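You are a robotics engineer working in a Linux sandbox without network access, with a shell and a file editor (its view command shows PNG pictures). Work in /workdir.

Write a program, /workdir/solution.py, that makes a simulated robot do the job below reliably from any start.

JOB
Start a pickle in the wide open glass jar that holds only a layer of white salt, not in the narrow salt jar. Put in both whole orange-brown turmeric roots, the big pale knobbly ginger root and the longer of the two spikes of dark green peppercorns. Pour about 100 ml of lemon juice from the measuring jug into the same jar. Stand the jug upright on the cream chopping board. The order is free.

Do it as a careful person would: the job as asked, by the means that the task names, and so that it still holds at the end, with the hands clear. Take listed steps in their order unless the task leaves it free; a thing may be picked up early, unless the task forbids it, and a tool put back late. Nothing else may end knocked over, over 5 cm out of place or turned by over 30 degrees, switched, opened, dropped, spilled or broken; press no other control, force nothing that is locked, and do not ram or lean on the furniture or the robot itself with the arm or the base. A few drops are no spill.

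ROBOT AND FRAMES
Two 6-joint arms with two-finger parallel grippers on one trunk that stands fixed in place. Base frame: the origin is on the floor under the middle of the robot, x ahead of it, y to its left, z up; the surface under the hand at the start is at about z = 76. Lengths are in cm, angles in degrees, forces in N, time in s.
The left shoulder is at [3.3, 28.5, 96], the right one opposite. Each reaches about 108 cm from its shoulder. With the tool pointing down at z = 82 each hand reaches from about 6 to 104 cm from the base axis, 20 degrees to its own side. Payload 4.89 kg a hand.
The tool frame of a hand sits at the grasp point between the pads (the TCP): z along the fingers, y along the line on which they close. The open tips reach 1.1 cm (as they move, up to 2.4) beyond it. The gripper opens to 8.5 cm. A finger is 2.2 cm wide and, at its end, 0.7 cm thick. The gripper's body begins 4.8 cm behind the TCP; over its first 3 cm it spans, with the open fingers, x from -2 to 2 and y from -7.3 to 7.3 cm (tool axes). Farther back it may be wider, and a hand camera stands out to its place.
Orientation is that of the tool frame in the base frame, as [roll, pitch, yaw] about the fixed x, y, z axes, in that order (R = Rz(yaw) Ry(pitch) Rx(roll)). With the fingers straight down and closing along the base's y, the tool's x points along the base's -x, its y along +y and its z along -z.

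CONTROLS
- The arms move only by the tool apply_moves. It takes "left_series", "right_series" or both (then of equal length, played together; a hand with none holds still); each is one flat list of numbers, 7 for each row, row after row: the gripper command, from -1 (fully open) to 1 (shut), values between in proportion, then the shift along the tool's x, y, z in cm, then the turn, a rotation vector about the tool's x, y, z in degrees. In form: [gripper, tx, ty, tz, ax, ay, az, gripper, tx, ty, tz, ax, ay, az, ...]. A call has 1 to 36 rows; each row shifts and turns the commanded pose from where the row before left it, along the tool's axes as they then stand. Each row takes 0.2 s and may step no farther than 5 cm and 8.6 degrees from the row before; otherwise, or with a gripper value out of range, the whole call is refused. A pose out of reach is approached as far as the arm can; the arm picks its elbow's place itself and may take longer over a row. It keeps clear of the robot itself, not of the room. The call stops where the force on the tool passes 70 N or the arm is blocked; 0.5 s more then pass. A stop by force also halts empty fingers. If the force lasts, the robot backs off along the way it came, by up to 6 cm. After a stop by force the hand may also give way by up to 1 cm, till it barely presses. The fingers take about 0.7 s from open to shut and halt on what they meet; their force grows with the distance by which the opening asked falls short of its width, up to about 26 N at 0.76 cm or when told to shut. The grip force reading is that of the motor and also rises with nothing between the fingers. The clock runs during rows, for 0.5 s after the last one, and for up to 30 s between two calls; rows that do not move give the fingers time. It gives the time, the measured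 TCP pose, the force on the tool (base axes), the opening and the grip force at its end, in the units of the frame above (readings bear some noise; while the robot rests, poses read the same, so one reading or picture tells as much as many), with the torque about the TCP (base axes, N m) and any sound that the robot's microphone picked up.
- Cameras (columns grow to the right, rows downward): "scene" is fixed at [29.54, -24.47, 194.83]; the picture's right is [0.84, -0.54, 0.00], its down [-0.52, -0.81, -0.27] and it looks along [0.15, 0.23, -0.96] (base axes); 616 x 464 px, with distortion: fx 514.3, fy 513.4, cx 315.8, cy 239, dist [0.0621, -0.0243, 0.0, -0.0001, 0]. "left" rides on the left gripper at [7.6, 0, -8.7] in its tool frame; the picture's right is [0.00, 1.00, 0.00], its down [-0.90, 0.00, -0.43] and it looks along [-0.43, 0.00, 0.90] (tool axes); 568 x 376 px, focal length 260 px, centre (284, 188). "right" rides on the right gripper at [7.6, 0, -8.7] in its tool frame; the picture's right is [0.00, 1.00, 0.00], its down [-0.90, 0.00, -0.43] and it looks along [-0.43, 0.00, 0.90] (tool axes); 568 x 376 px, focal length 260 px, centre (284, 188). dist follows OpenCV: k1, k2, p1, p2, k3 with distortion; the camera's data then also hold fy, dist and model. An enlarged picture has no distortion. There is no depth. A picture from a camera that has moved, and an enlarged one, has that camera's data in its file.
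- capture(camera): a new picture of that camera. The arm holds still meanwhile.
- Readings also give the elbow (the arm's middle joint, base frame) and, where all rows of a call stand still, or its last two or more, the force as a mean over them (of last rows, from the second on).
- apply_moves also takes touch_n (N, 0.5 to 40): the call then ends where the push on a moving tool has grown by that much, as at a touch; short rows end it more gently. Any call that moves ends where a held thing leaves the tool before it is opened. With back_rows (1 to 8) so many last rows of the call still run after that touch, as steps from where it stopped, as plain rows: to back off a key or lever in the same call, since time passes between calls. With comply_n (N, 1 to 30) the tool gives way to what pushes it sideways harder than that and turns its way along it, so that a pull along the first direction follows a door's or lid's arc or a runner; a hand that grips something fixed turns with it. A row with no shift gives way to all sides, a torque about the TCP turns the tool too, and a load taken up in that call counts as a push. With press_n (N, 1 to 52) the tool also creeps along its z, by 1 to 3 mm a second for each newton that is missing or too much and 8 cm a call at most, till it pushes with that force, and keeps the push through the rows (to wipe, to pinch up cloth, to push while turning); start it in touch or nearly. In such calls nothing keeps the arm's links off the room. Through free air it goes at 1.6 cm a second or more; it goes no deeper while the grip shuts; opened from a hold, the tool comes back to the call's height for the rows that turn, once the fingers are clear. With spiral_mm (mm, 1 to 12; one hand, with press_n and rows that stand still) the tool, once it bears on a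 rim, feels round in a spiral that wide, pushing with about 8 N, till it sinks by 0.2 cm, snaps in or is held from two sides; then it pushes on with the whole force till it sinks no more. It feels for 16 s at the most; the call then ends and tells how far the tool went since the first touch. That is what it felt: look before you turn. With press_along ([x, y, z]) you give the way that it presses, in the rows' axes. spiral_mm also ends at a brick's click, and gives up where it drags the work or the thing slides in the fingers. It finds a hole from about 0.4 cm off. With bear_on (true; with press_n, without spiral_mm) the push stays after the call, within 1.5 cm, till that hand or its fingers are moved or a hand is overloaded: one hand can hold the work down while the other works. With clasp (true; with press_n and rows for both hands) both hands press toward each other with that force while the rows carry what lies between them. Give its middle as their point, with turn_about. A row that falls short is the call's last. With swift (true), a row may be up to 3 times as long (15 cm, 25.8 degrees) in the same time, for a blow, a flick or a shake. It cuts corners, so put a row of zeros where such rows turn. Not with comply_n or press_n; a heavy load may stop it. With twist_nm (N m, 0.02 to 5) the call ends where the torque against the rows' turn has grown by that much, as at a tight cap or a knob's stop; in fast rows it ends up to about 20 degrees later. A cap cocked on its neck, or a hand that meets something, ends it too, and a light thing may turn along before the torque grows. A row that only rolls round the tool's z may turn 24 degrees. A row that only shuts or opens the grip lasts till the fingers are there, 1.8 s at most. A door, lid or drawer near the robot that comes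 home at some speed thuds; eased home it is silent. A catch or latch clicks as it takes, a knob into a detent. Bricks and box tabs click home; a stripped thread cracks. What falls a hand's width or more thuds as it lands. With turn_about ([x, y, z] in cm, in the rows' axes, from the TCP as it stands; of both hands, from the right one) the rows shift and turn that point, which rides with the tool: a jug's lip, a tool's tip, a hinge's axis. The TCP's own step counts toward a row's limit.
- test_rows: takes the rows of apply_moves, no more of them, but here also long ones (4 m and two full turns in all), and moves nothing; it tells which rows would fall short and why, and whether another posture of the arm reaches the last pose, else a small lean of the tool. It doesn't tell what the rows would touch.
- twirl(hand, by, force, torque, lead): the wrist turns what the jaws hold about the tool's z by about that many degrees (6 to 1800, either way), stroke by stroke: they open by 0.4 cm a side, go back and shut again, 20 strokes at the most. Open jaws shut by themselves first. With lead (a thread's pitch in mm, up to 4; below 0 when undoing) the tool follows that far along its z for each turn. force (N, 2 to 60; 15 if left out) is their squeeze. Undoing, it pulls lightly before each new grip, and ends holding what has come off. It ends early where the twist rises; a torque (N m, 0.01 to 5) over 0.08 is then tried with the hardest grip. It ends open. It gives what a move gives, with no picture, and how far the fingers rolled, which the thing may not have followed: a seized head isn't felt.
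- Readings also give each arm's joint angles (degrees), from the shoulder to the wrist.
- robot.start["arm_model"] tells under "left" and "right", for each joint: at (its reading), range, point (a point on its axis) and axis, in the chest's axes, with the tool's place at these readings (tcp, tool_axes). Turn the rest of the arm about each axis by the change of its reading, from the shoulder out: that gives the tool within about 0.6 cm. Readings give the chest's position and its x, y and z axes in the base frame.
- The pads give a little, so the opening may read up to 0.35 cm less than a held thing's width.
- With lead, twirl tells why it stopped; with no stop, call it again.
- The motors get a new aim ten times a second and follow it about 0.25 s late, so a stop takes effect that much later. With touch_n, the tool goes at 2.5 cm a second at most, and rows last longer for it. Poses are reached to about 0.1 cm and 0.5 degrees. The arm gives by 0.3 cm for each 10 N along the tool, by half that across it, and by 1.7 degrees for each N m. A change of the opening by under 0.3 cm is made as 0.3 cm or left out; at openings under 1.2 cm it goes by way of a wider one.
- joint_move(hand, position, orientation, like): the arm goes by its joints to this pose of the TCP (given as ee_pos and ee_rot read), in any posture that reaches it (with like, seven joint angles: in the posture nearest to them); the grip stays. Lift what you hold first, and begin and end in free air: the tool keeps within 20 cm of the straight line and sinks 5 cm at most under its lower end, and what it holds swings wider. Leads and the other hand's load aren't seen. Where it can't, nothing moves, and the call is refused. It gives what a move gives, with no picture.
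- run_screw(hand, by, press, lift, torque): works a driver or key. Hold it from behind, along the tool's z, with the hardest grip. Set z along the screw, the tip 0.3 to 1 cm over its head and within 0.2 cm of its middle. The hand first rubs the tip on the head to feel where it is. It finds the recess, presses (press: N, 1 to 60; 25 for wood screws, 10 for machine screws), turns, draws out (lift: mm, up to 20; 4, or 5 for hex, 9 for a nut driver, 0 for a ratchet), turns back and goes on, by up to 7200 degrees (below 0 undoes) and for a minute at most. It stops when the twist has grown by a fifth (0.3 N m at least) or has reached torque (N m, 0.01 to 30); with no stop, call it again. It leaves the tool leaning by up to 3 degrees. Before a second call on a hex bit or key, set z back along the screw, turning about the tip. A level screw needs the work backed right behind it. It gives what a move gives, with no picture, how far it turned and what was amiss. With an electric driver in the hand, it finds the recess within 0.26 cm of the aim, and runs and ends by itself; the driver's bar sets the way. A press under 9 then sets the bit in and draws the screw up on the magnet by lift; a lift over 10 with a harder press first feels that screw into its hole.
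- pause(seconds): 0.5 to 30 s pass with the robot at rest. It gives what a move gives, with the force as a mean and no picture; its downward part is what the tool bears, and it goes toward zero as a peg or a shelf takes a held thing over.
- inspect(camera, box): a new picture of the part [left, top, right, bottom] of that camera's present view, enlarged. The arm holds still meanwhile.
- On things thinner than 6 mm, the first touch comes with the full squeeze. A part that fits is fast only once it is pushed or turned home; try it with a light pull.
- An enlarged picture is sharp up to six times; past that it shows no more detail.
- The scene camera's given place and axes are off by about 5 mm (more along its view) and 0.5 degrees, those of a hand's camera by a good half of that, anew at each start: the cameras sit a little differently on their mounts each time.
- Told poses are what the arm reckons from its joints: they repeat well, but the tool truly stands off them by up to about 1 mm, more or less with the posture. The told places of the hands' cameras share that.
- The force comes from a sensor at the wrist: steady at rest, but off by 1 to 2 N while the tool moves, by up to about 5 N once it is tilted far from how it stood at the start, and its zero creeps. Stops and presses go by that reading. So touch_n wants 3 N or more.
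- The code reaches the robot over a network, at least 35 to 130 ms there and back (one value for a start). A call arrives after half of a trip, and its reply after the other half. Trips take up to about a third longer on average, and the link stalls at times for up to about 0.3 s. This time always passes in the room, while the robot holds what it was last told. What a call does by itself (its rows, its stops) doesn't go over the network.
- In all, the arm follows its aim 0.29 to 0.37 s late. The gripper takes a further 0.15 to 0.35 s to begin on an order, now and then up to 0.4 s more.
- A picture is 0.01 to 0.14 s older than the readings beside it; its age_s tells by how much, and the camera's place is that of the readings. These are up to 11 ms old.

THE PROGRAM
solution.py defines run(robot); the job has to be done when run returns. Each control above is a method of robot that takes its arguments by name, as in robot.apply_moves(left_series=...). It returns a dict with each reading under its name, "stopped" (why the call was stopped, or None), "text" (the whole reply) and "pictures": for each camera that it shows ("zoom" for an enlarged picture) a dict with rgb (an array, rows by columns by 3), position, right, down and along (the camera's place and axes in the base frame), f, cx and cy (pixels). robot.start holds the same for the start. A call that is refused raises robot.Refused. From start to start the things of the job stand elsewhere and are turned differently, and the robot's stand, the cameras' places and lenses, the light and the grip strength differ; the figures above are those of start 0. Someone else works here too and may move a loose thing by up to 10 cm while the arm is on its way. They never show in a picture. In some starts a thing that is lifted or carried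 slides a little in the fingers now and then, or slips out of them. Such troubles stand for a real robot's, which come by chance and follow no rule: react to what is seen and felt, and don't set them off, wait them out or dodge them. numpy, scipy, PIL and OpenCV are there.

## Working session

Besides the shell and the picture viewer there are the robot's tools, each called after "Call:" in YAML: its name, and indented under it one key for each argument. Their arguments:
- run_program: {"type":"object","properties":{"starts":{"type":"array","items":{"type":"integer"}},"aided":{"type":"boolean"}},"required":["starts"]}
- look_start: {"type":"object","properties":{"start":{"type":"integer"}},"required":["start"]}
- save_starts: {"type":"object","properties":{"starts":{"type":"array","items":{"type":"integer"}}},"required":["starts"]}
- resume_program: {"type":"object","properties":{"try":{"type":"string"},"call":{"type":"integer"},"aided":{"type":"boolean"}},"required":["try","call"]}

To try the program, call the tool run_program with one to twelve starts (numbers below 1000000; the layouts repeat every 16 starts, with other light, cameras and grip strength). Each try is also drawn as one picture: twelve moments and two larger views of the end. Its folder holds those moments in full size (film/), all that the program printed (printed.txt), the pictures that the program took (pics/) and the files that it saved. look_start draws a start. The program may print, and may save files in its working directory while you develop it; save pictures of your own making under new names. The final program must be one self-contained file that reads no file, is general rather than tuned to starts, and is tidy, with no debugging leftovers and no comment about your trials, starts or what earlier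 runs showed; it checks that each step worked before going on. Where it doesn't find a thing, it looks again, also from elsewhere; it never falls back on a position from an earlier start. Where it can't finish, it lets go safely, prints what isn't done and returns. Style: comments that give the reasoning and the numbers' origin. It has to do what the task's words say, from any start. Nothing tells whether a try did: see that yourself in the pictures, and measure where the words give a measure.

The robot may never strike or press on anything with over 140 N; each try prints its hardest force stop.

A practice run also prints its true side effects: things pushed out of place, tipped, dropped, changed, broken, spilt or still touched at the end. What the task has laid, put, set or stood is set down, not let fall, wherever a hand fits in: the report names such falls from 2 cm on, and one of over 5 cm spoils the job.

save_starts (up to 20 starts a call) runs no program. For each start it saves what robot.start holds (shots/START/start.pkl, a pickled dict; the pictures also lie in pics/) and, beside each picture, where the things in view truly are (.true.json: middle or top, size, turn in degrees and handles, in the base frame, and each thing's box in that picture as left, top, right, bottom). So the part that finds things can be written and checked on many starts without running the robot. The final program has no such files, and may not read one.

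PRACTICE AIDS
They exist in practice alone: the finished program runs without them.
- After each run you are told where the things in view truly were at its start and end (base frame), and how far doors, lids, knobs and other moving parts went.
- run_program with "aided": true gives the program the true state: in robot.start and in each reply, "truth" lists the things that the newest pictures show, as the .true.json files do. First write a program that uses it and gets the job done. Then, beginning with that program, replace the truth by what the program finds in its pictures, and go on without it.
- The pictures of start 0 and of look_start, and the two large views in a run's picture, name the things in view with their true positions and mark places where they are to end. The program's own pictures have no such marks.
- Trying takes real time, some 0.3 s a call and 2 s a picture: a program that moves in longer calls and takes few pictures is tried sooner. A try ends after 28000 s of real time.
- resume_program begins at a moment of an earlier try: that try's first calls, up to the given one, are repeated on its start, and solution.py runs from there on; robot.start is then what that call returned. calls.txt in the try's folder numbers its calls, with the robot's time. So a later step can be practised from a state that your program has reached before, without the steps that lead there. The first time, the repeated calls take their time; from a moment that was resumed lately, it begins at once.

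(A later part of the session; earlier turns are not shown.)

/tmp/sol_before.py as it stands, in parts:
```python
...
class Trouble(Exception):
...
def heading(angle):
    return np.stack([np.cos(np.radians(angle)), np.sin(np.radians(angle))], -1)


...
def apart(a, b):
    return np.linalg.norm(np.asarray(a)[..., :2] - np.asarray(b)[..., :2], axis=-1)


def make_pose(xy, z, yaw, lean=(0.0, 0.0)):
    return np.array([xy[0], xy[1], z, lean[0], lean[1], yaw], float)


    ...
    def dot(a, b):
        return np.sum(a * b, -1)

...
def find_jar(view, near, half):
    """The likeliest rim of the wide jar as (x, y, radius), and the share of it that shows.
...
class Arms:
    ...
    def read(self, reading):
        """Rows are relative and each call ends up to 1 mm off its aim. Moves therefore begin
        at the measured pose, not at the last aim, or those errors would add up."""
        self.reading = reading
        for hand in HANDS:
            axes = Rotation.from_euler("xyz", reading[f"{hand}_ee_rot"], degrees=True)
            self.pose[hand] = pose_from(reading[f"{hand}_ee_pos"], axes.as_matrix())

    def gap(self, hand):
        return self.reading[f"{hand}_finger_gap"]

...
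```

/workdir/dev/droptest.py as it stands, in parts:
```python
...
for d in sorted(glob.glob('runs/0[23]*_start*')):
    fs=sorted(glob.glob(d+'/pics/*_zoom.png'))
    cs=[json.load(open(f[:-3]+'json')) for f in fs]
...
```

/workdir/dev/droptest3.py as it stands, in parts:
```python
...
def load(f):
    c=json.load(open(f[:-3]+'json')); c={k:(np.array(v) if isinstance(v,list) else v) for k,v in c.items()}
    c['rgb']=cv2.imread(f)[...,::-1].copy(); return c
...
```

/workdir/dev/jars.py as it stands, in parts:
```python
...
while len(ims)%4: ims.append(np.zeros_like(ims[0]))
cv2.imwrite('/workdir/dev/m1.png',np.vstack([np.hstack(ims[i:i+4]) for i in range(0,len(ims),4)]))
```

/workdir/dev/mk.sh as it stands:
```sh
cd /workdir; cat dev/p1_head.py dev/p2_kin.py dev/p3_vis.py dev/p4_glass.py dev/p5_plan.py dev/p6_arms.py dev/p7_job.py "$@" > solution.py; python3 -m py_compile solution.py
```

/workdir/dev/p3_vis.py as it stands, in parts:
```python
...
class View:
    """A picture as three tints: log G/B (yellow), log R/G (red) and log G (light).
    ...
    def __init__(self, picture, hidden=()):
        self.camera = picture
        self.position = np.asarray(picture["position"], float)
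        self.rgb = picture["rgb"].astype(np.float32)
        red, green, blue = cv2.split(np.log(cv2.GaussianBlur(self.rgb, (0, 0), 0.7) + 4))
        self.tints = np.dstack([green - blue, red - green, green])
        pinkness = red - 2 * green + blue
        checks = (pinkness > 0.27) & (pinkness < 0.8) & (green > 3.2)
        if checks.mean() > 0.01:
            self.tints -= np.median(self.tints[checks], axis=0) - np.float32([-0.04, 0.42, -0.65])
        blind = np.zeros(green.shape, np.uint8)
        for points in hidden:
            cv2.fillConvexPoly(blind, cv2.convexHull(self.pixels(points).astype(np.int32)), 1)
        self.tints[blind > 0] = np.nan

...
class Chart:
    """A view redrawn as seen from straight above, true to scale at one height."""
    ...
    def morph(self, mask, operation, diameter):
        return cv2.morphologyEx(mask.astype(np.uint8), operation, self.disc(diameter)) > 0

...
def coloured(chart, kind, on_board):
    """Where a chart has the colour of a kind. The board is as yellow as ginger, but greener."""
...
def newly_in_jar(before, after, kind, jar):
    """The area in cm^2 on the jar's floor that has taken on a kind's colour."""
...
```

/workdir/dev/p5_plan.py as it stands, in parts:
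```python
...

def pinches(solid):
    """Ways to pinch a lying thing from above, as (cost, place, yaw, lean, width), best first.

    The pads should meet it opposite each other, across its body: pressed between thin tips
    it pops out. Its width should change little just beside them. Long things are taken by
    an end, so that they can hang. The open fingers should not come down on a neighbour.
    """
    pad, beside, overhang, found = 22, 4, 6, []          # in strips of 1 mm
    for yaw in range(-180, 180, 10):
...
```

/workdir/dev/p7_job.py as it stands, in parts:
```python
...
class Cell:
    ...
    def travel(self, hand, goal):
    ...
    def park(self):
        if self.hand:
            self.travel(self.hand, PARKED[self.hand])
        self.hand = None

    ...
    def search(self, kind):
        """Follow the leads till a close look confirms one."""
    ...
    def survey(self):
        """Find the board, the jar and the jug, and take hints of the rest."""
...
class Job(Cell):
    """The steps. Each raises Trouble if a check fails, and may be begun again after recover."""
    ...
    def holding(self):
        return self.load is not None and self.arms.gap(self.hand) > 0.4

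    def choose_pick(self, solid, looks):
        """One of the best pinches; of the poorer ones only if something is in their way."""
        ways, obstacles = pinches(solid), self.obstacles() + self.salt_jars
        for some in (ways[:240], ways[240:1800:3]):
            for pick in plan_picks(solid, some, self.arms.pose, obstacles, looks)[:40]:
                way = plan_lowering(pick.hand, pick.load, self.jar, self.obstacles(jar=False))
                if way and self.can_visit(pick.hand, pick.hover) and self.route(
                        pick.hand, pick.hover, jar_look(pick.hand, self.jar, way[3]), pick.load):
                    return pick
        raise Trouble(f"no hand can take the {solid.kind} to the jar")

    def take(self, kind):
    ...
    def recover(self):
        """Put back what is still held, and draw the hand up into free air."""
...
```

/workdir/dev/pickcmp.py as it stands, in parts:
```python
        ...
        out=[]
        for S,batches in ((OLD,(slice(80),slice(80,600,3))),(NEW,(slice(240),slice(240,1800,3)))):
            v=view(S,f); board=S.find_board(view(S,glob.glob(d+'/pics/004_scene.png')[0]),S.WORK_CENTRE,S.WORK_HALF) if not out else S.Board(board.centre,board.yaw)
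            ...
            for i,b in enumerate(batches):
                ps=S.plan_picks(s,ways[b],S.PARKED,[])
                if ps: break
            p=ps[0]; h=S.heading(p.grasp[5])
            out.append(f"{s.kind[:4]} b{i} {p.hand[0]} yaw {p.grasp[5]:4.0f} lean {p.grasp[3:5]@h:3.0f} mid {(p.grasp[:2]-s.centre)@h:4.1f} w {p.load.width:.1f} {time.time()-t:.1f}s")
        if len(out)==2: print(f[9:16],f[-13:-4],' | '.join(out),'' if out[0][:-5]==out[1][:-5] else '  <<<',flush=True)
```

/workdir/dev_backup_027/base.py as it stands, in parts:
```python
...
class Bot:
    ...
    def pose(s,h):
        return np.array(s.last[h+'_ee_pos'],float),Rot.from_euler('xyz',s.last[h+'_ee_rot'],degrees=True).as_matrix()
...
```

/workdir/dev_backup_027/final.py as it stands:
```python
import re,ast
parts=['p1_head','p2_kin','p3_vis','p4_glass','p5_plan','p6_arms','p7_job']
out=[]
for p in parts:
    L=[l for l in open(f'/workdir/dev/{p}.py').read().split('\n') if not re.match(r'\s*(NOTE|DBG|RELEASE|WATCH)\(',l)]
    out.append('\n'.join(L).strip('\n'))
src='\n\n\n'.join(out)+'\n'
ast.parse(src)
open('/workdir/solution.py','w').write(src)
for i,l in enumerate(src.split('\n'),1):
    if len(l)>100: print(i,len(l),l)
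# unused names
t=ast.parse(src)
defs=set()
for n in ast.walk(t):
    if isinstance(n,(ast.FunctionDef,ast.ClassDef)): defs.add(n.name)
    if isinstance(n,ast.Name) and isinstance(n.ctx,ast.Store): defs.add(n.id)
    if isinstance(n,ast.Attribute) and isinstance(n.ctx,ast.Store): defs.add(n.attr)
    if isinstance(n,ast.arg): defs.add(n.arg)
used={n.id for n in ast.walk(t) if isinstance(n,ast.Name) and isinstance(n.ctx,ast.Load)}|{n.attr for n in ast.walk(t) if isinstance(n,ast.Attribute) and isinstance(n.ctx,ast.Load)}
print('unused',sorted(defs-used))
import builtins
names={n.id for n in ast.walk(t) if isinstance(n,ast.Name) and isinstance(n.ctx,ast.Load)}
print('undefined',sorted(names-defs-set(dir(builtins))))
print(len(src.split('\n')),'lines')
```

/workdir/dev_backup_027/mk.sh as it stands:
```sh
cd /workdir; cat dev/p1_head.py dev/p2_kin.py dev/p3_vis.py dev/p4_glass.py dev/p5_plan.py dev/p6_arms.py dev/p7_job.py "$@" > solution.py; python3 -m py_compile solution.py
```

```bash
cd /workdir && python3 - <<'EOF'
import glob,re,collections
rows=[]
for f in sorted(glob.glob('runs/*/log.txt')):
    if f[5:8] in ('034',) or f[5:8]<'014': continue
    L=open(f).read().split('\n')
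    for i,l in enumerate(L):
        m=re.search(r'pick turmeric (\w+) \[(.*)\] ([\d.]+)',l)
        if not m: continue
        g=[float(x) for x in m.group(2).split()]; w=float(m.group(3)); res='ok'; gr=None
        for l2 in L[i+1:i+14]:
            if 'gripped' in l2: gr=float(l2.split()[-1])
            if l2.startswith('Trouble'): res=l2[9:60]; break
            if 'new area' in l2 or ' pick ' in l2: break
        rows.append((f[5:-8],w,gr,round((g[3]**2+g[4]**2)**.5),res))
print(len(rows))
for name,sel in (('w<1.9',lambda r:r[1]<1.9),('1.9-2.5',lambda r:1.9<=r[1]<2.5),('>2.5',lambda r:r[1]>=2.5)):
    for ln,s2 in (('upright',lambda r:r[3]<5),('lean',lambda r:r[3]>=5)):
        rs=[r for r in rows if sel(r) and s2(r)]
        print(name,ln,len(rs),[(r[0],r[1],r[2],r[4][-28:]) for r in rs if r[4]!='ok'])
print([r[:4] for r in rows if r[1]>=1.9])
EOF
grep -n "def pinches" -A44 dev/p5_plan.py | tail -18; grep -n "def plan_picks" -A28 dev/p5_plan.py; python3 - <<'EOF'
import pickle
s=pickle.load(open('/workdir/shots/0/start.pkl','rb'))
for j in s['arm_model']['right']['joints'] if isinstance(s['arm_model']['right'],dict) and 'joints' in s['arm_model']['right'] else [s['arm_model']['right']]: print(j)
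EOF
```

```text
141
w<1.9 upright 107 [('025_start50', 1.54, None, 'omething above the turmeric.')]
w<1.9 lean 15 []
1.9-2.5 upright 0 []
1.9-2.5 lean 1 []
>2.5 upright 15 [('014_start12', 3.23, 3.0, 'o free way for the left arm.'), ('014_start6', 3.17, 3.09, 'on its way: stopped in row 4'), ('015_start17', 2.89, None, 'omething above the turmeric.'), ('015_start17', 3.02, None, 'omething above the turmeric.'), ('015_start17', 3.02, None, 'omething above the turmeric.'), ('015_start17', 3.06, None, 'omething above the turmeric.'), ('015_start17', 3.02, None, 'omething above the turmeric.')]
>2.5 lean 3 [('014_start5', 2.82, 2.69, 'd not come up with the hand.'), ('014_start6', 3.12, 2.49, 'd not come up with the hand.'), ('038_start10', 3.17, 2.84, 'on its way: stopped in row 9')]
[('014_start10', 2.96, 3.0, 0), ('014_start11', 3.16, 3.08, 0), ('014_start12', 3.23, 3.0, 0), ('014_start12', 3.18, 3.12, 0), ('014_start5', 3.07, 1.57, 0), ('014_start5', 2.82, 2.69, 20), ('014_start6', 3.17, 3.09, 0), ('014_start6', 3.12, 2.49, 25), ('014_start7', 3.42, 3.48, 0), ('014_start7', 3.25, 3.12, 0), ('014_start8', 3.2, 3.08, 0), ('014_start9', 3.22, 3.08, 0), ('015_start17', 2.89, None, 0), ('015_start17', 3.02, None, 0), ('015_start17', 3.02, None, 0), ('015_start17', 3.06, None, 0), ('015_start17', 3.02, None, 0), ('019_start43', 2.35, 1.67, 20), ('038_start10', 3.17, 2.84, 25)]
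45-            cost = 3 * skew + 2 * wider + 0.6 * body + 1.8 * min(width - body, 1.2)
46-            if solid.kind == "turmeric":
47-                cost += 1.3 * (width + abs(middle))     # beside its shoot, not across it
48-            else:
49-                # What sticks out behind the pads could catch on them as the thing is let go.
50-                cost += 0.6 * abs(tail - (1.0 if solid.kind == "spike" else 0.0))
51-                cost += 0.7 * max(np.ptp(across) - 2.0, 0)
52-            place = [middle, (left - right) / 2]
53-            cost += 10 * np.any(np.all(np.abs(others - place) < [1.5, width / 2 + 3.2], axis=1))
54-            for lean in (0, 20, -25):       # leaning, the hand reaches nearer or farther
55-                # Then only the pads' rear corners are low enough; on a tapering end they slip off.
56-                on_end = max(-np.sign(lean) * middle, 0) if solid.kind == "turmeric" else 0
57-                found.append((cost + 0.02 * abs(lean) + 2 * on_end,
58-                              solid.centre + place @ frame, yaw, lean, width))
59-    return sorted(found, key=lambda pinch: pinch[0])
60-
61-
62-@dataclass
125:def plan_picks(solid, ways, poses_now, obstacles, looks):
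126-    """Picks by some pinches that are within reach and free, the best first. A thing looks a bit
127-    different from each side, so staying near where a hand is counts more with each look."""
128-    outline = cv2.convexHull(solid.points.astype(np.float32))[:, 0]
129-    body = np.concatenate([at_height(outline, solid.floor + share * THICKNESS[solid.kind])
130-                           for share in (0.2, 0.8)])
131-    found = []
132-    for (cost, place, yaw, lean, width), hand in product(ways, HANDS):
133-        opening = min(max(width + 3.0, 4.5), 8.5)
134-        grasp = make_pose(place, 0, yaw, lean * heading(yaw))
135-        grasp[:3] -= (fingertip(width) - 0.6) * at_height(axes_of(grasp)[:2, 2], 0.0)
136-        grasp[2] = solid.floor + 0.1 - to_base(grasp, hand_points(min(width, 3.0)))[:, 2].min()
137-        hover = look_pose(hand, grasp[:3], yaw, 9.0)
138-        spare = slack(hand, hover, grasp)
139-        if spare < 1:
140-            continue
141-        free = room(hand, np.linspace(hover, grasp, 4), hand_points(opening), obstacles).min()
142-        now = poses_now[hand]
143-        cost += (0.03 * max(15 - spare, 0) + 0.4 * max(3.5 - free, 0)
144-                 + looks * min(0.05 * apart(now, hover) + 0.01 * abs(wrap(now[5] - yaw)), 0.5))
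145-        if free > 0.8:
146-            load = Load(to_tool(grasp, body), width)
147-            found.append((cost, Pick(hand, hover, grasp, opening, load)))
148-    return [pick for _, pick in sorted(found, key=lambda entry: entry[0])]
149-
150-
151-JUG_GAP, JUG_OPENING = 3.95, 6.5
152-ABOVE_HOLD = 7.0        # from there the open fingers are 2.5 cm over the rim
153-LIP = np.array([JUG_LIP, 0, JUG_RIM])
{'at': [-7.72, 2.39, 0.0, 79.89, 82.23, 90.02, -7.73], 'range': [[-170.0, 170.0], [-95.0, 112.0], [0.0, 0.0], [2.0, 164.0], [-66.0, 273.0], [-170.0, 170.0], [-175.0, 175.0]], 'point': [[6.0, -42.0, 0.0], [7.85, -28.33, 0.0], [7.85, -28.33, 0.0], [7.85, -41.54, 42.46], [46.34, -46.76, 47.73], [48.05, -34.18, 47.73], [57.95, -35.53, 37.72]], 'axis': [[0.0, 0.0, 1.0], [0.1344, 0.9909, 0.0], [0.0, 0.0, 0.0], [0.1344, 0.9909, 0.0], [-0.1344, -0.9909, 0.0], [-0.9909, 0.1344, 0.0007], [-0.0008, -0.0003, -1.0]], 'slides': [False, False, False, False, False, False, False], 'tcp': [57.94, -35.53, 23.52], 'tool_axes': [[-1.0, -0.0001, 0.0008], [-0.0001, 1.0, -0.0003], [-0.0008, -0.0003, -1.0]]}
```

```bash
cd /workdir && python3 - <<'EOF'
def sub(path,old,new):
    s=open(path).read(); assert s.count(old)==1,(path,old,s.count(old)); open(path,'w').write(s.replace(old,new))
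sub('dev/p5_plan.py','''                cost += 1.3 * (width + abs(middle))     # beside its shoot, not across it
''','''                # Beside its shoot, not across it: the shoot's tip is too thin to hold by.
                cost += 1.3 * (width + abs(middle)) + 3 * max(width - 2.0, 0)
''')
sub('dev/p5_plan.py','''            for lean in (0, 20, -25):       # leaning, the hand reaches nearer or farther
                # Then only the pads' rear corners are low enough; on a tapering end they slip off.
                on_end = max(-np.sign(lean) * middle, 0) if solid.kind == "turmeric" else 0
                found.append((cost + 0.02 * abs(lean) + 2 * on_end,
                              solid.centre + place @ frame, yaw, lean, width))
''','''            for lean in PICK_LEANS:
                # Leant, only the pads' rear corners are low enough; they slip off a tapering end.
                on_end = max(-np.sign(lean[0]) * middle, 0) if solid.kind == "turmeric" else 0
                found.append((cost + np.abs(lean) @ [0.02, 0.06] + 2 * on_end,
                              solid.centre + place @ frame, yaw, lean @ frame, width))
''')
sub('dev/p5_plan.py','''def pinches(solid):''','''# Leaning, the hand reaches nearer or farther: along the thing, or a little across it, which
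# lifts one fingertip by a sixth of the gap.
PICK_LEANS = np.array([(0, 0), (20, 0), (-25, 0), (0, 10), (0, -10)])


def pinches(solid):''')
sub('dev/p5_plan.py','make_pose(place, 0, yaw, lean * heading(yaw))\n        grasp','make_pose(place, 0, yaw, lean)\n        grasp')
sub('dev/p7_job.py','(ways[:240], ways[240:1800:3])','(ways[:400], ways[400:3000:3])')
EOF
python3 dev/final.py; sed -i 's/(NEW,(slice(240),slice(240,1800,3)))/(NEW,(slice(400),slice(400,3000,3)))/; s/S.plan_picks(s,ways\[b\],S.PARKED,\[\])/S.plan_picks(s,ways[b],S.PARKED,[],*([1] if S is NEW else []))/; s/lean {p.grasp\[3:5\]@h:3.0f}/lean {round(p.grasp[3:5]@h)} {round(p.grasp[3:5]@S.heading(p.grasp[5]+90))}/' dev/pickcmp.py; python3 dev/pickcmp.py runs/032_start8* runs/033_start* runs/035_start122 > /tmp/cmp.txt; wc -l /tmp/cmp.txt; grep '<<<' /tmp/cmp.txt; tail -2 /tmp/cmp.txt
```

```text
unused ['_', 'run']
undefined ['Rotation', 'cv2', 'dataclass', 'least_squares', 'np', 'product', 'trouble']
1616 lines
28 /tmp/cmp.txt
start86 /093_left spik b0 l yaw -150 lean 0 0 mid -2.1 w 1.1 0.7s | spik b0 l yaw -150 lean 0 0 mid -2.1 w 1.1 1.1s 
start86 /119_left ging b0 l yaw -160 lean 0 0 mid -4.5 w 2.9 0.7s | ging b0 l yaw -160 lean 0 0 mid -4.5 w 2.9 1.4s Traceback (most recent call last):
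  File "/workdir/dev/pickcmp.py", line 17, in <module>
    v=view(S,f); board=S.find_board(view(S,glob.glob(d+'/pics/004_scene.png')[0]),S.WORK_CENTRE,S.WORK_HALF) if not out else S.Board(board.centre,board.yaw)
                                           ~~~~~~~~~~~~~~~~~~~~~~~~~~~~~~~~~~^^^
IndexError: list index out of range
```

```bash
cd /workdir && sed -i "s#glob.glob(d+'/pics/004_scene.png')\[0\]#sorted(glob.glob(d+'/pics/*_scene.png'))[1]#" dev/pickcmp.py; python3 dev/pickcmp.py runs/032_start87 runs/033_start* runs/035_start122 runs/038_start* > /tmp/cmp.txt; wc -l /tmp/cmp.txt; grep '<<<' /tmp/cmp.txt; grep -v "lean 0 0.*lean 0 0" /tmp/cmp.txt | grep -v '<<<'
cat > dev/exp8.py <<'EOF'

def _run(robot):
    global PICK_LEANS
    job=Job(robot); job.survey(); arms=job.arms
    for kind,n in (('turmeric',2),('spike',1),('ginger',1)):
      for place in list(job.hints[kind][:n]):
        for side in (10,-10)*(2 if kind=='turmeric' else 1):
            PICK_LEANS=np.array([(0,side)]); job.hints[kind]=[place]
            try:
                job.take(kind); res='ok'; h=arms.pose[job.hand]
                job.travel(job.hand,h+[2,0,6,0,0,25])
                if not job.holding(): res='lost'
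            except Trouble as e: res=str(e)
            g=job.taken_from.grasp if job.taken_from else np.zeros(6)
            print('RES',kind,side,res,round(arms.gap(job.hand),2),'lean',round(np.hypot(*g[3:5])))
            if res.startswith('no hand'): continue
            place=g[:2]
            job.recover()
    job.park(); print('Done')
EOF
sh dev/mk.sh dev/shim.py dev/exp8.py
```

```text
93 /tmp/cmp.txt
start90 068_right turm b0 r yaw -100 lean 20 0 mid -2.6 w 1.4 0.5s | turm b0 r yaw -100 lean 0 -10 mid -1.9 w 1.4 0.9s   <<<
start90 093_right turm b0 r yaw  -90 lean 20 0 mid -2.5 w 1.3 0.5s | turm b0 r yaw  -90 lean 0 -10 mid -1.9 w 1.3 0.9s   <<<
start90 119_right turm b0 r yaw  -90 lean 20 0 mid -2.6 w 1.4 0.5s | turm b0 r yaw  -80 lean 0 -10 mid -2.0 w 1.4 0.8s   <<<
start90 244_right turm b0 r yaw  -90 lean 20 0 mid -2.6 w 1.3 0.5s | turm b0 r yaw  -90 lean 0 -10 mid -2.0 w 1.3 0.9s   <<<
start93 067_right turm b0 r yaw -120 lean 20 0 mid -2.4 w 1.3 0.5s | turm b0 r yaw -120 lean 0 -10 mid -1.8 w 1.3 0.9s   <<<
start12 067_right turm b0 r yaw -100 lean 20 0 mid -2.6 w 1.4 0.5s | turm b0 r yaw -100 lean 0 -10 mid -2.0 w 1.4 0.9s   <<<
start10 121_right turm b0 r yaw -100 lean 20 0 mid -2.5 w 1.4 0.6s | turm b0 r yaw -100 lean 0 -10 mid -1.9 w 1.4 1.1s   <<<
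start12 094_right turm b0 r yaw  -60 lean -25 0 mid -1.2 w 1.3 0.5s | turm b0 r yaw  -60 lean -25 0 mid -1.2 w 1.3 0.9s 
```

Call:
run_program:
  starts: [26,42,22]
  aided: true

```text
start 26: the program ran to its end; ended at 436 s after 218 calls; force stops 0; side effects: none; picture: runs/039_start26/film.png
truly, at the start (base frame, cm): turmeric root middle [39.5, -6.8, 76.8], turned 9.0 degrees; wide jar middle [55.9, 9.6, 83.6], turned -82.0 degrees; turmeric root middle [29.4, -29.6, 76.8], turned -170.0 degrees; ginger root middle [56.4, -32.7, 77.4], turned -91.0 degrees; green pepper spike middle [86.4, -22.0, 77.4], turned -20.0 degrees; measuring jug middle [61.2, -6.5, 81.8], turned 163.0 degrees; chopping board top [84.8, -22.8, 76.8], turned 88.0 degrees; orange lid middle [73.0, -54.0, 88.9], turned 90.0 degrees; small pickle jar middle [73.0, -54.0, 82.9], turned 90.0 degrees
truly, at the end (base frame, cm): turmeric root middle [39.5, -7.0, 76.8], turned -13.0 degrees; wide jar middle [55.9, 9.6, 83.6], turned -82.0 degrees; turmeric root middle [29.7, -29.9, 76.8], turned -152.0 degrees; ginger root middle [58.5, -32.1, 77.4], turned -126.0 degrees; green pepper spike middle [86.4, -21.7, 77.4], turned -20.0 degrees; measuring jug middle [61.2, -6.5, 81.8], turned 163.0 degrees; chopping board top [84.8, -22.8, 76.8], turned 88.0 degrees
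truly, parts that move: lighter button slides from 0 (shut) to 4 (open) mm: -0 at the start, -0 to -0 on the way, -0 at the end
Done 246 s real 44 s cpu

start 42: the program ran to its end; ended at 420 s after 215 calls; force stops 0; side effects: none; picture: runs/039_start42/film.png
truly, at the start (base frame, cm): turmeric root middle [39.5, -6.8, 76.8], turned 9.0 degrees; wide jar middle [55.9, 9.6, 83.6], turned -82.0 degrees; turmeric root middle [29.4, -29.6, 76.8], turned -170.0 degrees; ginger root middle [56.4, -32.7, 77.4], turned -91.0 degrees; green pepper spike middle [86.4, -22.0, 77.4], turned -20.0 degrees; measuring jug middle [61.2, -6.4, 81.8], turned 164.0 degrees; chopping board top [84.9, -22.7, 76.8], turned 88.0 degrees; orange lid middle [73.0, -54.0, 88.9], turned 90.0 degrees
truly, at the end (base frame, cm): turmeric root middle [39.9, -6.9, 76.8], turned -6.0 degrees; wide jar middle [55.9, 9.6, 83.6], turned -82.0 degrees; turmeric root middle [29.7, -29.6, 76.8], turned -163.0 degrees; ginger root middle [58.2, -32.1, 77.4], turned -126.0 degrees; green pepper spike middle [87.1, -21.5, 77.4], turned -14.0 degrees; measuring jug middle [61.2, -6.4, 81.8], turned 164.0 degrees; chopping board top [84.9, -22.7, 76.8], turned 88.0 degrees
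Done 242 s real 43 s cpu

start 22: the program ran to its end; ended at 452 s after 213 calls; force stops 0; side effects: none; picture: runs/039_start22/film.png
truly, at the start (base frame, cm): turmeric root middle [35.8, -26.3, 76.8], turned -168.0 degrees; wide jar middle [65.2, 22.4, 83.6], turned -35.0 degrees; turmeric root middle [32.2, -12.4, 76.8], turned 9.0 degrees; ginger root middle [58.5, -23.2, 77.4], turned 16.0 degrees; green pepper spike middle [76.5, -10.8, 77.4], turned -104.0 degrees; measuring jug middle [33.8, 5.5, 81.8], turned 107.0 degrees; chopping board top [79.8, -12.8, 76.8], turned 88.0 degrees; orange lid middle [68.0, -44.0, 88.9], turned 90.0 degrees
truly, at the end (base frame, cm): turmeric root middle [35.8, -26.2, 76.8], turned -167.0 degrees; wide jar middle [65.2, 22.4, 83.6], turned -35.0 degrees; turmeric root middle [32.0, -12.3, 76.8], turned 9.0 degrees; ginger root middle [57.1, -21.8, 77.4], turned -10.0 degrees; green pepper spike middle [76.6, -10.9, 77.4], turned -101.0 degrees; measuring jug middle [33.8, 5.5, 81.8], turned 107.0 degrees; chopping board top [79.8, -12.8, 76.8], turned 88.0 degrees
truly, parts that move: lighter button slides from 0 (shut) to 4 (open) mm: -0 at the start, -0 to -0 on the way, -0 at the end
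Done 263 s real 47 s cpu
```

```bash
cd /workdir && for d in runs/039_*; do grep RES $d/log.txt | cut -c5-70 | tr '\n' ';'; echo; done
cat > dev/droptest4.py <<'EOF'
"""scores of each kind in each before/after pair, and a montage of the last jar view"""
import sys,glob,json,cv2,numpy as np,os
sys.path.insert(0,'/workdir/dev'); import final_036 as S
def load(f):
    c=json.load(open(f[:-3]+'json')); c={k:(np.array(v) if isinstance(v,list) else v) for k,v in c.items()}
    c['rgb']=cv2.imread(f)[...,::-1].copy(); return c
ims=[]
for d in sys.argv[1:]:
    fs=sorted(glob.glob(d+'/pics/*_zoom.png')); cs=[json.load(open(f[:-3]+'json')) for f in fs]; out=[]; last=None
    for i in range(len(fs)-1):
        a,b=cs[i],cs[i+1]; na,nb=[int(os.path.basename(f)[:3]) for f in fs[i:i+2]]
        if np.linalg.norm(np.subtract(a['position'],b['position']))<0.4 and 7<=nb-na<=13 and np.dot(a['right'],b['right'])>0.999:
            va,vb=S.View(load(fs[i])),S.View(load(fs[i+1])); p=np.array(b['position']); al=np.array(b['along'])
            ring,share=S.find_jar(vb,(p+al*(S.JAR_RIM-p[2])/al[2])[:2],6)
            if share<S.FAINT_RIM: continue
            out.append('%d '%nb+' '.join('%s%.1f'%(k[0],S.newly_in_jar(va,vb,k,ring[:2])) for k in S.THICKNESS)); last=fs[i+1]
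    print(d[5:],' | '.join(out))
    im=cv2.imread(last); h,w=im.shape[:2]; im=cv2.resize(im[int(.1*h):int(.8*h),w//2-int(.35*h):w//2+int(.35*h)],(400,400),interpolation=cv2.INTER_CUBIC)
    im=np.clip(im*1.3,0,255).astype(np.uint8); cv2.putText(im,d[5:],(4,16),0,0.55,(0,255,255),2); ims.append(im)
while len(ims)%4: ims.append(np.zeros_like(ims[0]))
cv2.imwrite('/workdir/dev/m1.png',np.vstack([np.hstack(ims[i:i+4]) for i in range(0,len(ims),4)]))
EOF
python3 dev/droptest4.py runs/038_*
```

```text
turmeric 10 ok 1.44 lean 10;turmeric -10 ok 1.56 lean 10;turmeric 10 ok 1.44 lean 10;turmeric -10 ok 1.56 lean 10;turmeric 10 ok 1.44 lean 10;turmeric -10 ok 1.48 lean 10;turmeric 10 ok 1.4 lean 10;turmeric -10 ok 1.44 lean 10;spike 10 there is no free way for the left arm 1.08 lean 10;spike -10 ok 1.08 lean 10;ginger 10 the ginger turned in the fingers 1.84 lean 10;ginger -10 ok 3.04 lean 10;
turmeric 10 ok 1.43 lean 10;turmeric -10 ok 1.61 lean 10;turmeric 10 ok 1.43 lean 10;turmeric -10 ok 1.56 lean 10;turmeric 10 ok 1.67 lean 10;turmeric -10 ok 1.43 lean 10;turmeric 10 ok 1.65 lean 10;turmeric -10 ok 1.47 lean 10;spike 10 ok 1.03 lean 10;spike -10 ok 1.08 lean 10;ginger 10 the ginger turned in the fingers 1.72 lean 10;ginger -10 ok 3.08 lean 10;
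turmeric 10 ok 1.43 lean 10;turmeric -10 ok 1.55 lean 10;turmeric 10 ok 1.49 lean 10;turmeric -10 ok 1.55 lean 10;turmeric 10 ok 1.43 lean 10;turmeric -10 ok 1.52 lean 10;turmeric 10 ok 1.55 lean 10;turmeric -10 ok 1.52 lean 10;spike 10 ok 1.08 lean 10;spike -10 ok 1.08 lean 10;ginger 10 the ginger turned in the fingers 1.67 lean 10;ginger -10 ok 3.04 lean 10;
038_start0 58 t9.1 s9.0 g30.5 | 85 t1.4 s7.2 g5.1 | 111 t6.0 s2.7 g1.7 | 137 t4.0 s1.6 g1.2
038_start1 58 t7.2 s18.1 g31.3 | 87 t1.2 s7.7 g2.8 | 114 t7.7 s2.8 g2.3 | 139 t10.9 s6.1 g7.6
038_start10 57 t5.8 s19.6 g33.4 | 85 t3.2 s9.0 g5.2 | 112 t8.9 s3.1 g2.4 | 166 t7.0 s3.8 g3.6
038_start11 59 t9.6 s14.6 g32.5 | 87 t2.1 s7.6 g6.1 | 113 t3.8 s2.4 g1.5 | 138 t7.5 s2.1 g1.5
038_start2 59 t7.8 s18.0 g32.7 | 88 t3.2 s8.1 g3.9 | 114 t5.7 s2.9 g1.9 | 139 t14.0 s5.8 g6.6
038_start3 57 t10.5 s18.1 g34.8 | 87 t2.0 s10.2 g3.5 | 113 t6.5 s1.4 g1.0 | 138 t10.9 s0.9 g0.9
038_start4 64 t11.3 s14.0 g37.1 | 91 t3.0 s9.7 g5.7 | 118 t9.2 s3.8 g3.7 | 143 t9.7 s2.3 g1.7
038_start5 58 t9.3 s8.6 g23.1 | 87 t5.9 s10.9 g8.0 | 114 t9.1 s4.8 g6.0 | 140 t6.6 s0.5 g2.0
038_start6 58 t7.2 s23.8 g33.2 | 86 t2.2 s6.2 g4.0 | 112 t5.4 s3.2 g1.4 | 138 t9.0 s1.3 g0.7
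038_start7 59 t4.7 s16.0 g30.8 | 87 t1.0 s7.0 g2.7 | 114 t6.7 s2.9 g1.2 | 141 t5.8 s1.8 g1.1
038_start8 56 t5.4 s15.7 g32.7 | 86 t1.1 s7.1 g1.7 | 112 t10.0 s5.5 g4.1 | 138 t6.5 s2.8 g1.4
038_start9 56 t9.0 s17.1 g35.1 | 84 t2.0 s7.7 g3.5 | 110 t3.6 s4.7 g1.8 | 137 t4.2 s1.5 g1.8
```

View /workdir/dev/m1.png

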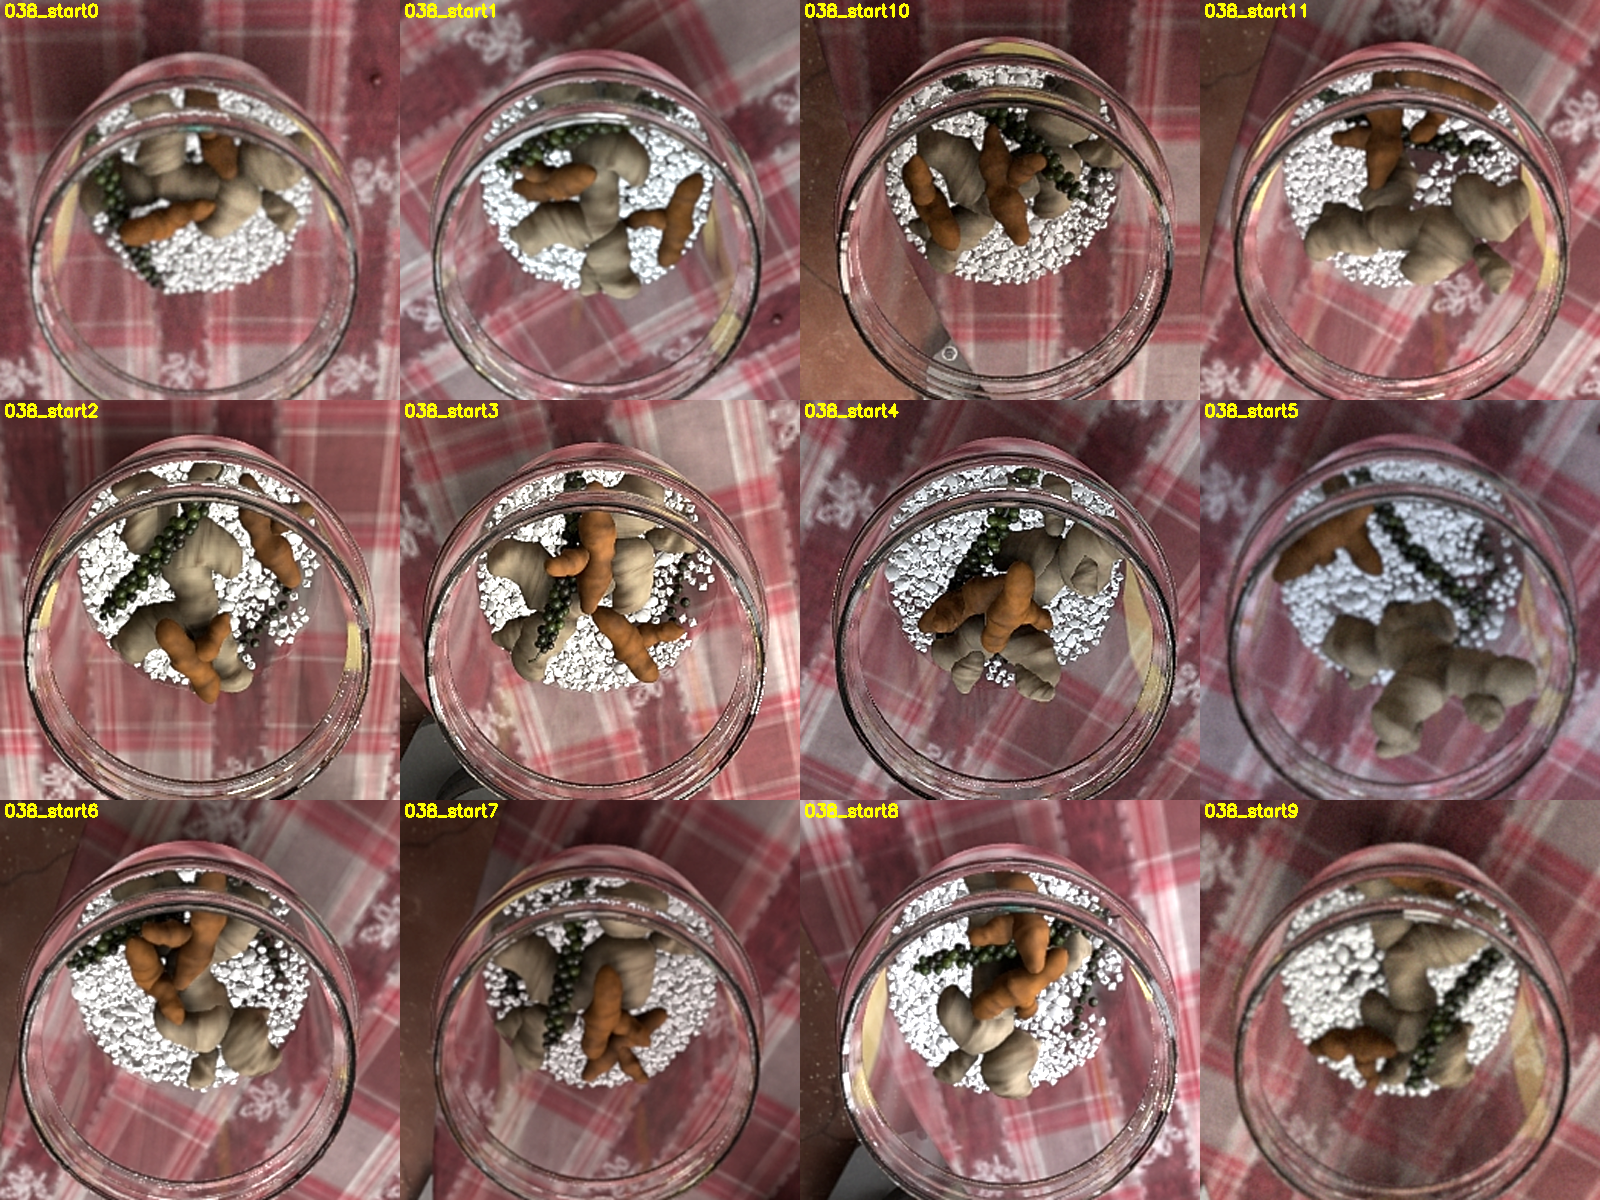

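```bash
cd /workdir && cat > dev/droptest5.py <<'EOF'
import sys,glob,json,cv2,numpy as np,os,pickle
sys.path.insert(0,'/workdir/dev'); import final_036 as S
def load(f):
    c=json.load(open(f[:-3]+'json')); c={k:(np.array(v) if isinstance(v,list) else v) for k,v in c.items()}
    c['rgb']=cv2.imread(f)[...,::-1].copy(); return c
def pairs(d):
    fs=sorted(glob.glob(d+'/pics/*_zoom.png')); cs=[json.load(open(f[:-3]+'json')) for f in fs]
    for i in range(len(fs)-1):
        a,b=cs[i],cs[i+1]; na,nb=[int(os.path.basename(f)[:3]) for f in fs[i:i+2]]
        if np.linalg.norm(np.subtract(a['position'],b['position']))<0.4 and 7<=nb-na<=13 and np.dot(a['right'],b['right'])>0.999:
            va,vb=S.View(load(fs[i])),S.View(load(fs[i+1])); p=np.array(b['position']); al=np.array(b['along'])
            ring,share=S.find_jar(vb,(p+al*(S.JAR_RIM-p[2])/al[2])[:2],6)
            if share>=S.FAINT_RIM: yield nb,va,vb,ring[:2]
def score(va,vb,kind,jar,dy=0.2,dr=0.08,dl=0.25):
    old,new=(S.Chart(v,S.TABLE+2.5,jar,9,0.08) for v in (va,vb))
    if kind=='turmeric': m=(new.yellow-old.yellow>dy)&(new.red-old.red>dr)
    else: m=S.coloured(new,kind,np.False_)&(old.light-new.light>dl)
    return np.sum(new.morph(m,cv2.MORPH_OPEN,0.3)&(S.apart(new.xy,jar)<S.JAR_RADIUS+0.5))*0.0064
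if __name__=='__main__':
  for d in sys.argv[1:]:
    print(d[5:],' | '.join('%d t%.1f/%.1f s%.1f g%.1f'%(n,score(a,b,'turmeric',j),score(a,b,'turmeric',j,0.15,0.12),score(a,b,'spike',j),score(a,b,'ginger',j)) for n,a,b,j in list(pairs(d))[:5]))
EOF
python3 dev/droptest5.py runs/038_* runs/015_start17 runs/019_start41 runs/019_start43 runs/027_start78 runs/035_start97 runs/035_start99 runs/025_start54 runs/032_start87 runs/033_start90 runs/033_start93; grep -n "SOLID_SIZE =" -A2 dev/p3_vis.py
```

```text
038_start0 58 t8.3/12.0 s7.4 g19.5 | 85 t0.0/0.0 s4.5 g4.3 | 111 t4.5/4.8 s1.9 g2.9 | 137 t3.1/3.3 s0.0 g0.1
038_start1 58 t4.2/4.8 s12.3 g17.3 | 87 t0.0/0.0 s5.5 g4.8 | 114 t5.8/6.5 s1.2 g1.0 | 139 t10.5/10.8 s0.2 g0.3
038_start10 57 t3.5/2.7 s13.9 g16.4 | 85 t0.0/0.0 s7.0 g6.8 | 112 t7.8/8.3 s1.2 g3.2 | 166 t5.7/5.9 s0.3 g0.8
038_start11 59 t7.6/5.6 s10.5 g18.3 | 87 t0.0/0.0 s4.6 g4.2 | 113 t3.4/3.6 s0.1 g0.1 | 138 t5.9/6.3 s0.1 g0.4
038_start2 59 t6.7/5.1 s13.1 g20.2 | 88 t0.0/0.0 s6.9 g5.9 | 114 t5.1/5.3 s2.3 g2.7 | 139 t12.9/13.3 s0.4 g1.7
038_start3 57 t9.0/9.0 s10.4 g15.8 | 87 t0.0/0.0 s8.9 g9.5 | 113 t6.2/6.3 s0.0 g0.0 | 138 t7.0/7.8 s0.7 g0.7
038_start4 64 t8.5/9.0 s11.1 g22.3 | 91 t0.0/0.0 s7.1 g7.1 | 118 t6.0/6.8 s3.0 g2.9 | 143 t7.2/7.4 s0.0 g0.7
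038_start5 58 t8.1/8.2 s5.1 g13.6 | 87 t0.0/0.0 s7.2 g5.9 | 114 t3.0/3.3 s4.0 g3.6 | 140 t3.6/3.8 s0.0 g0.0
038_start6 58 t5.0/4.5 s17.5 g22.3 | 86 t0.0/0.0 s5.0 g5.4 | 112 t4.8/5.2 s2.4 g2.6 | 138 t6.4/7.2 s0.0 g0.0
038_start7 59 t2.5/3.8 s10.1 g18.2 | 87 t0.0/0.0 s7.2 g8.3 | 114 t6.7/7.0 s0.6 g0.8 | 141 t5.4/5.5 s1.5 g3.6
038_start8 56 t4.9/7.3 s13.1 g19.1 | 86 t0.0/0.0 s7.0 g7.9 | 112 t6.0/6.4 s4.7 g6.5 | 138 t2.6/3.2 s0.7 g0.9
038_start9 56 t6.1/5.5 s12.3 g20.7 | 84 t0.0/0.0 s8.1 g9.0 | 110 t3.6/3.7 s1.1 g1.2 | 137 t3.2/3.5 s0.3 g0.6
015_start17 57 t0.0/0.0 s0.0 g0.0 | 198 t0.0/0.0 s2.3 g2.2 | 224 t7.9/9.1 s12.7 g24.2 | 348 t2.1/2.6 s3.4 g3.9 | 379 t5.0/5.9 s0.2 g1.0
019_start41 60 t7.0/7.2 s0.0 g0.0 | 90 t3.5/3.6 s0.0 g0.0 | 159 t0.0/0.0 s0.0 g0.0 | 194 t0.0/0.0 s4.9 g4.6 | 279 t7.2/4.5 s5.6 g14.5
019_start43 60 t0.0/0.0 s0.0 g0.0 | 100 t5.6/5.9 s0.0 g0.0 | 126 t6.4/6.7 s0.0 g0.0 | 158 t0.0/0.0 s4.6 g4.0 | 192 t2.3/3.1 s15.2 g21.5
027_start78 58 t0.3/0.4 s0.0 g0.0 | 96 t4.9/5.1 s0.0 g0.0 | 181 t0.0/0.0 s4.0 g3.6 | 228 t8.0/7.6 s8.4 g13.5 | 329 t0.1/0.7 s0.6 g0.8
035_start97 57 t0.0/0.0 s0.0 g0.0 | 99 t5.8/6.0 s0.0 g0.0 | 125 t4.4/4.6 s0.0 g0.0 | 150 t0.0/0.0 s1.2 g1.0 | 176 t1.5/4.1 s5.4 g15.6
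035_start99 58 t6.7/6.1 s0.0 g0.0 | 86 t1.3/1.5 s0.0 g0.0 | 200 t0.2/0.0 s5.3 g4.6 | 226 t3.7/3.7 s5.6 g11.2
025_start54 65 t5.4/5.1 s0.0 g0.0 | 93 t1.5/1.9 s0.0 g0.0 | 129 t0.0/0.0 s5.7 g5.3 | 168 t9.7/9.5 s12.5 g21.3
032_start87 55 t2.3/2.5 s0.0 g0.0 | 84 t5.1/5.3 s0.0 g0.0 | 111 t0.0/0.0 s3.9 g3.6 | 137 t9.6/8.6 s8.4 g16.9
033_start90 59 t2.4/2.9 s0.0 g0.0 | 161 t0.0/0.0 s1.0 g0.4 | 186 t4.5/4.1 s9.1 g14.6 | 263 t0.0/0.0 s0.7 g2.5
033_start93 58 t3.9/4.2 s0.0 g0.0 | 88 t2.4/2.3 s0.0 g0.0 | 114 t0.0/0.0 s5.0 g4.4 | 142 t6.1/6.9 s8.4 g17.4
138:SOLID_SIZE = {"turmeric": (3.5, 14, 3.5, 7.5), "spike": (3.5, 17, 6.3, 12),
139-              "ginger": (22, 58, 8.5, 14)}
140-
```

```bash
cd /workdir; ls dev; ls runs | tail -20; wc -l dev/p*.py; cat dev/final.py
```

```text
apptest.py
base.py
closestat.py
dips.py
drops.pkl
droptest.py
droptest2.py
droptest3.py
droptest4.py
droptest5.py
e1.py
e2.py
e3.py
e4.py
e5.py
exp1.py
exp2.py
exp3.py
exp4.py
exp5.py
exp6.py
exp7.py
exp8.py
falsetest.py
fdata.py
final.py
final_027.py
final_032.py
final_035.py
final_036.py
flow.py
gingerstat.py
held.py
held2.py
held3.py
inhand.py
jars.py
joblib.py
jugcheck.py
kin_test.py
lib.py
m.png
m1.png
m96.png
m97.png
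m99.png
mk.sh
mont.py
p1_head.py
p2_kin.py
p3_vis.py
p4_glass.py
p5_plan.py
p6_arms.py
p7_job.py
pickcmp.py
plantest.py
pm.py
pourdata.py
pourtest.py
replay10.py
replay106.py
replay78.py
replay78b.py
replay90.py
replay96.py
replay98.py
ringshow.py
ringstat.pkl
ringstat.py
routetest.py
salttest.py
scenetest.py
sheet.py
shim.py
solution_dev_backup.py
spiketest.py
t.py
t2.py
t3.py
turmtest.py
tv.py
vis0.py
vm.py
035_start97
035_start98
035_start99
036_start97
037_start97
038_start0
038_start1
038_start10
038_start11
038_start2
038_start3
038_start4
038_start5
038_start6
038_start7
038_start8
038_start9
039_start22
039_start26
039_start42
   32 dev/p1_head.py
  226 dev/p2_kin.py
  226 dev/p3_vis.py
  195 dev/p4_glass.py
  280 dev/p5_plan.py
  104 dev/p6_arms.py
  570 dev/p7_job.py
   27 dev/pickcmp.py
   24 dev/plantest.py
    8 dev/pm.py
   29 dev/pourdata.py
   26 dev/pourtest.py
 1747 total
import re,ast
parts=['p1_head','p2_kin','p3_vis','p4_glass','p5_plan','p6_arms','p7_job']
out=[]
for p in parts:
    L=[l for l in open(f'/workdir/dev/{p}.py').read().split('\n') if not re.match(r'\s*(NOTE|DBG|RELEASE|WATCH)\(',l)]
    out.append('\n'.join(L).strip('\n'))
src='\n\n\n'.join(out)+'\n'
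ast.parse(src)
open('/workdir/solution.py','w').write(src)
for i,l in enumerate(src.split('\n'),1):
    if len(l)>100: print(i,len(l),l)
# unused names
t=ast.parse(src)
defs=set()
for n in ast.walk(t):
    if isinstance(n,(ast.FunctionDef,ast.ClassDef)): defs.add(n.name)
    if isinstance(n,ast.Name) and isinstance(n.ctx,ast.Store): defs.add(n.id)
    if isinstance(n,ast.Attribute) and isinstance(n.ctx,ast.Store): defs.add(n.attr)
    if isinstance(n,ast.arg): defs.add(n.arg)
used={n.id for n in ast.walk(t) if isinstance(n,ast.Name) and isinstance(n.ctx,ast.Load)}|{n.attr for n in ast.walk(t) if isinstance(n,ast.Attribute) and isinstance(n.ctx,ast.Load)}
print('unused',sorted(defs-used))
import builtins
names={n.id for n in ast.walk(t) if isinstance(n,ast.Name) and isinstance(n.ctx,ast.Load)}
print('undefined',sorted(names-defs-set(dir(builtins))))
print(len(src.split('\n')),'lines')
```

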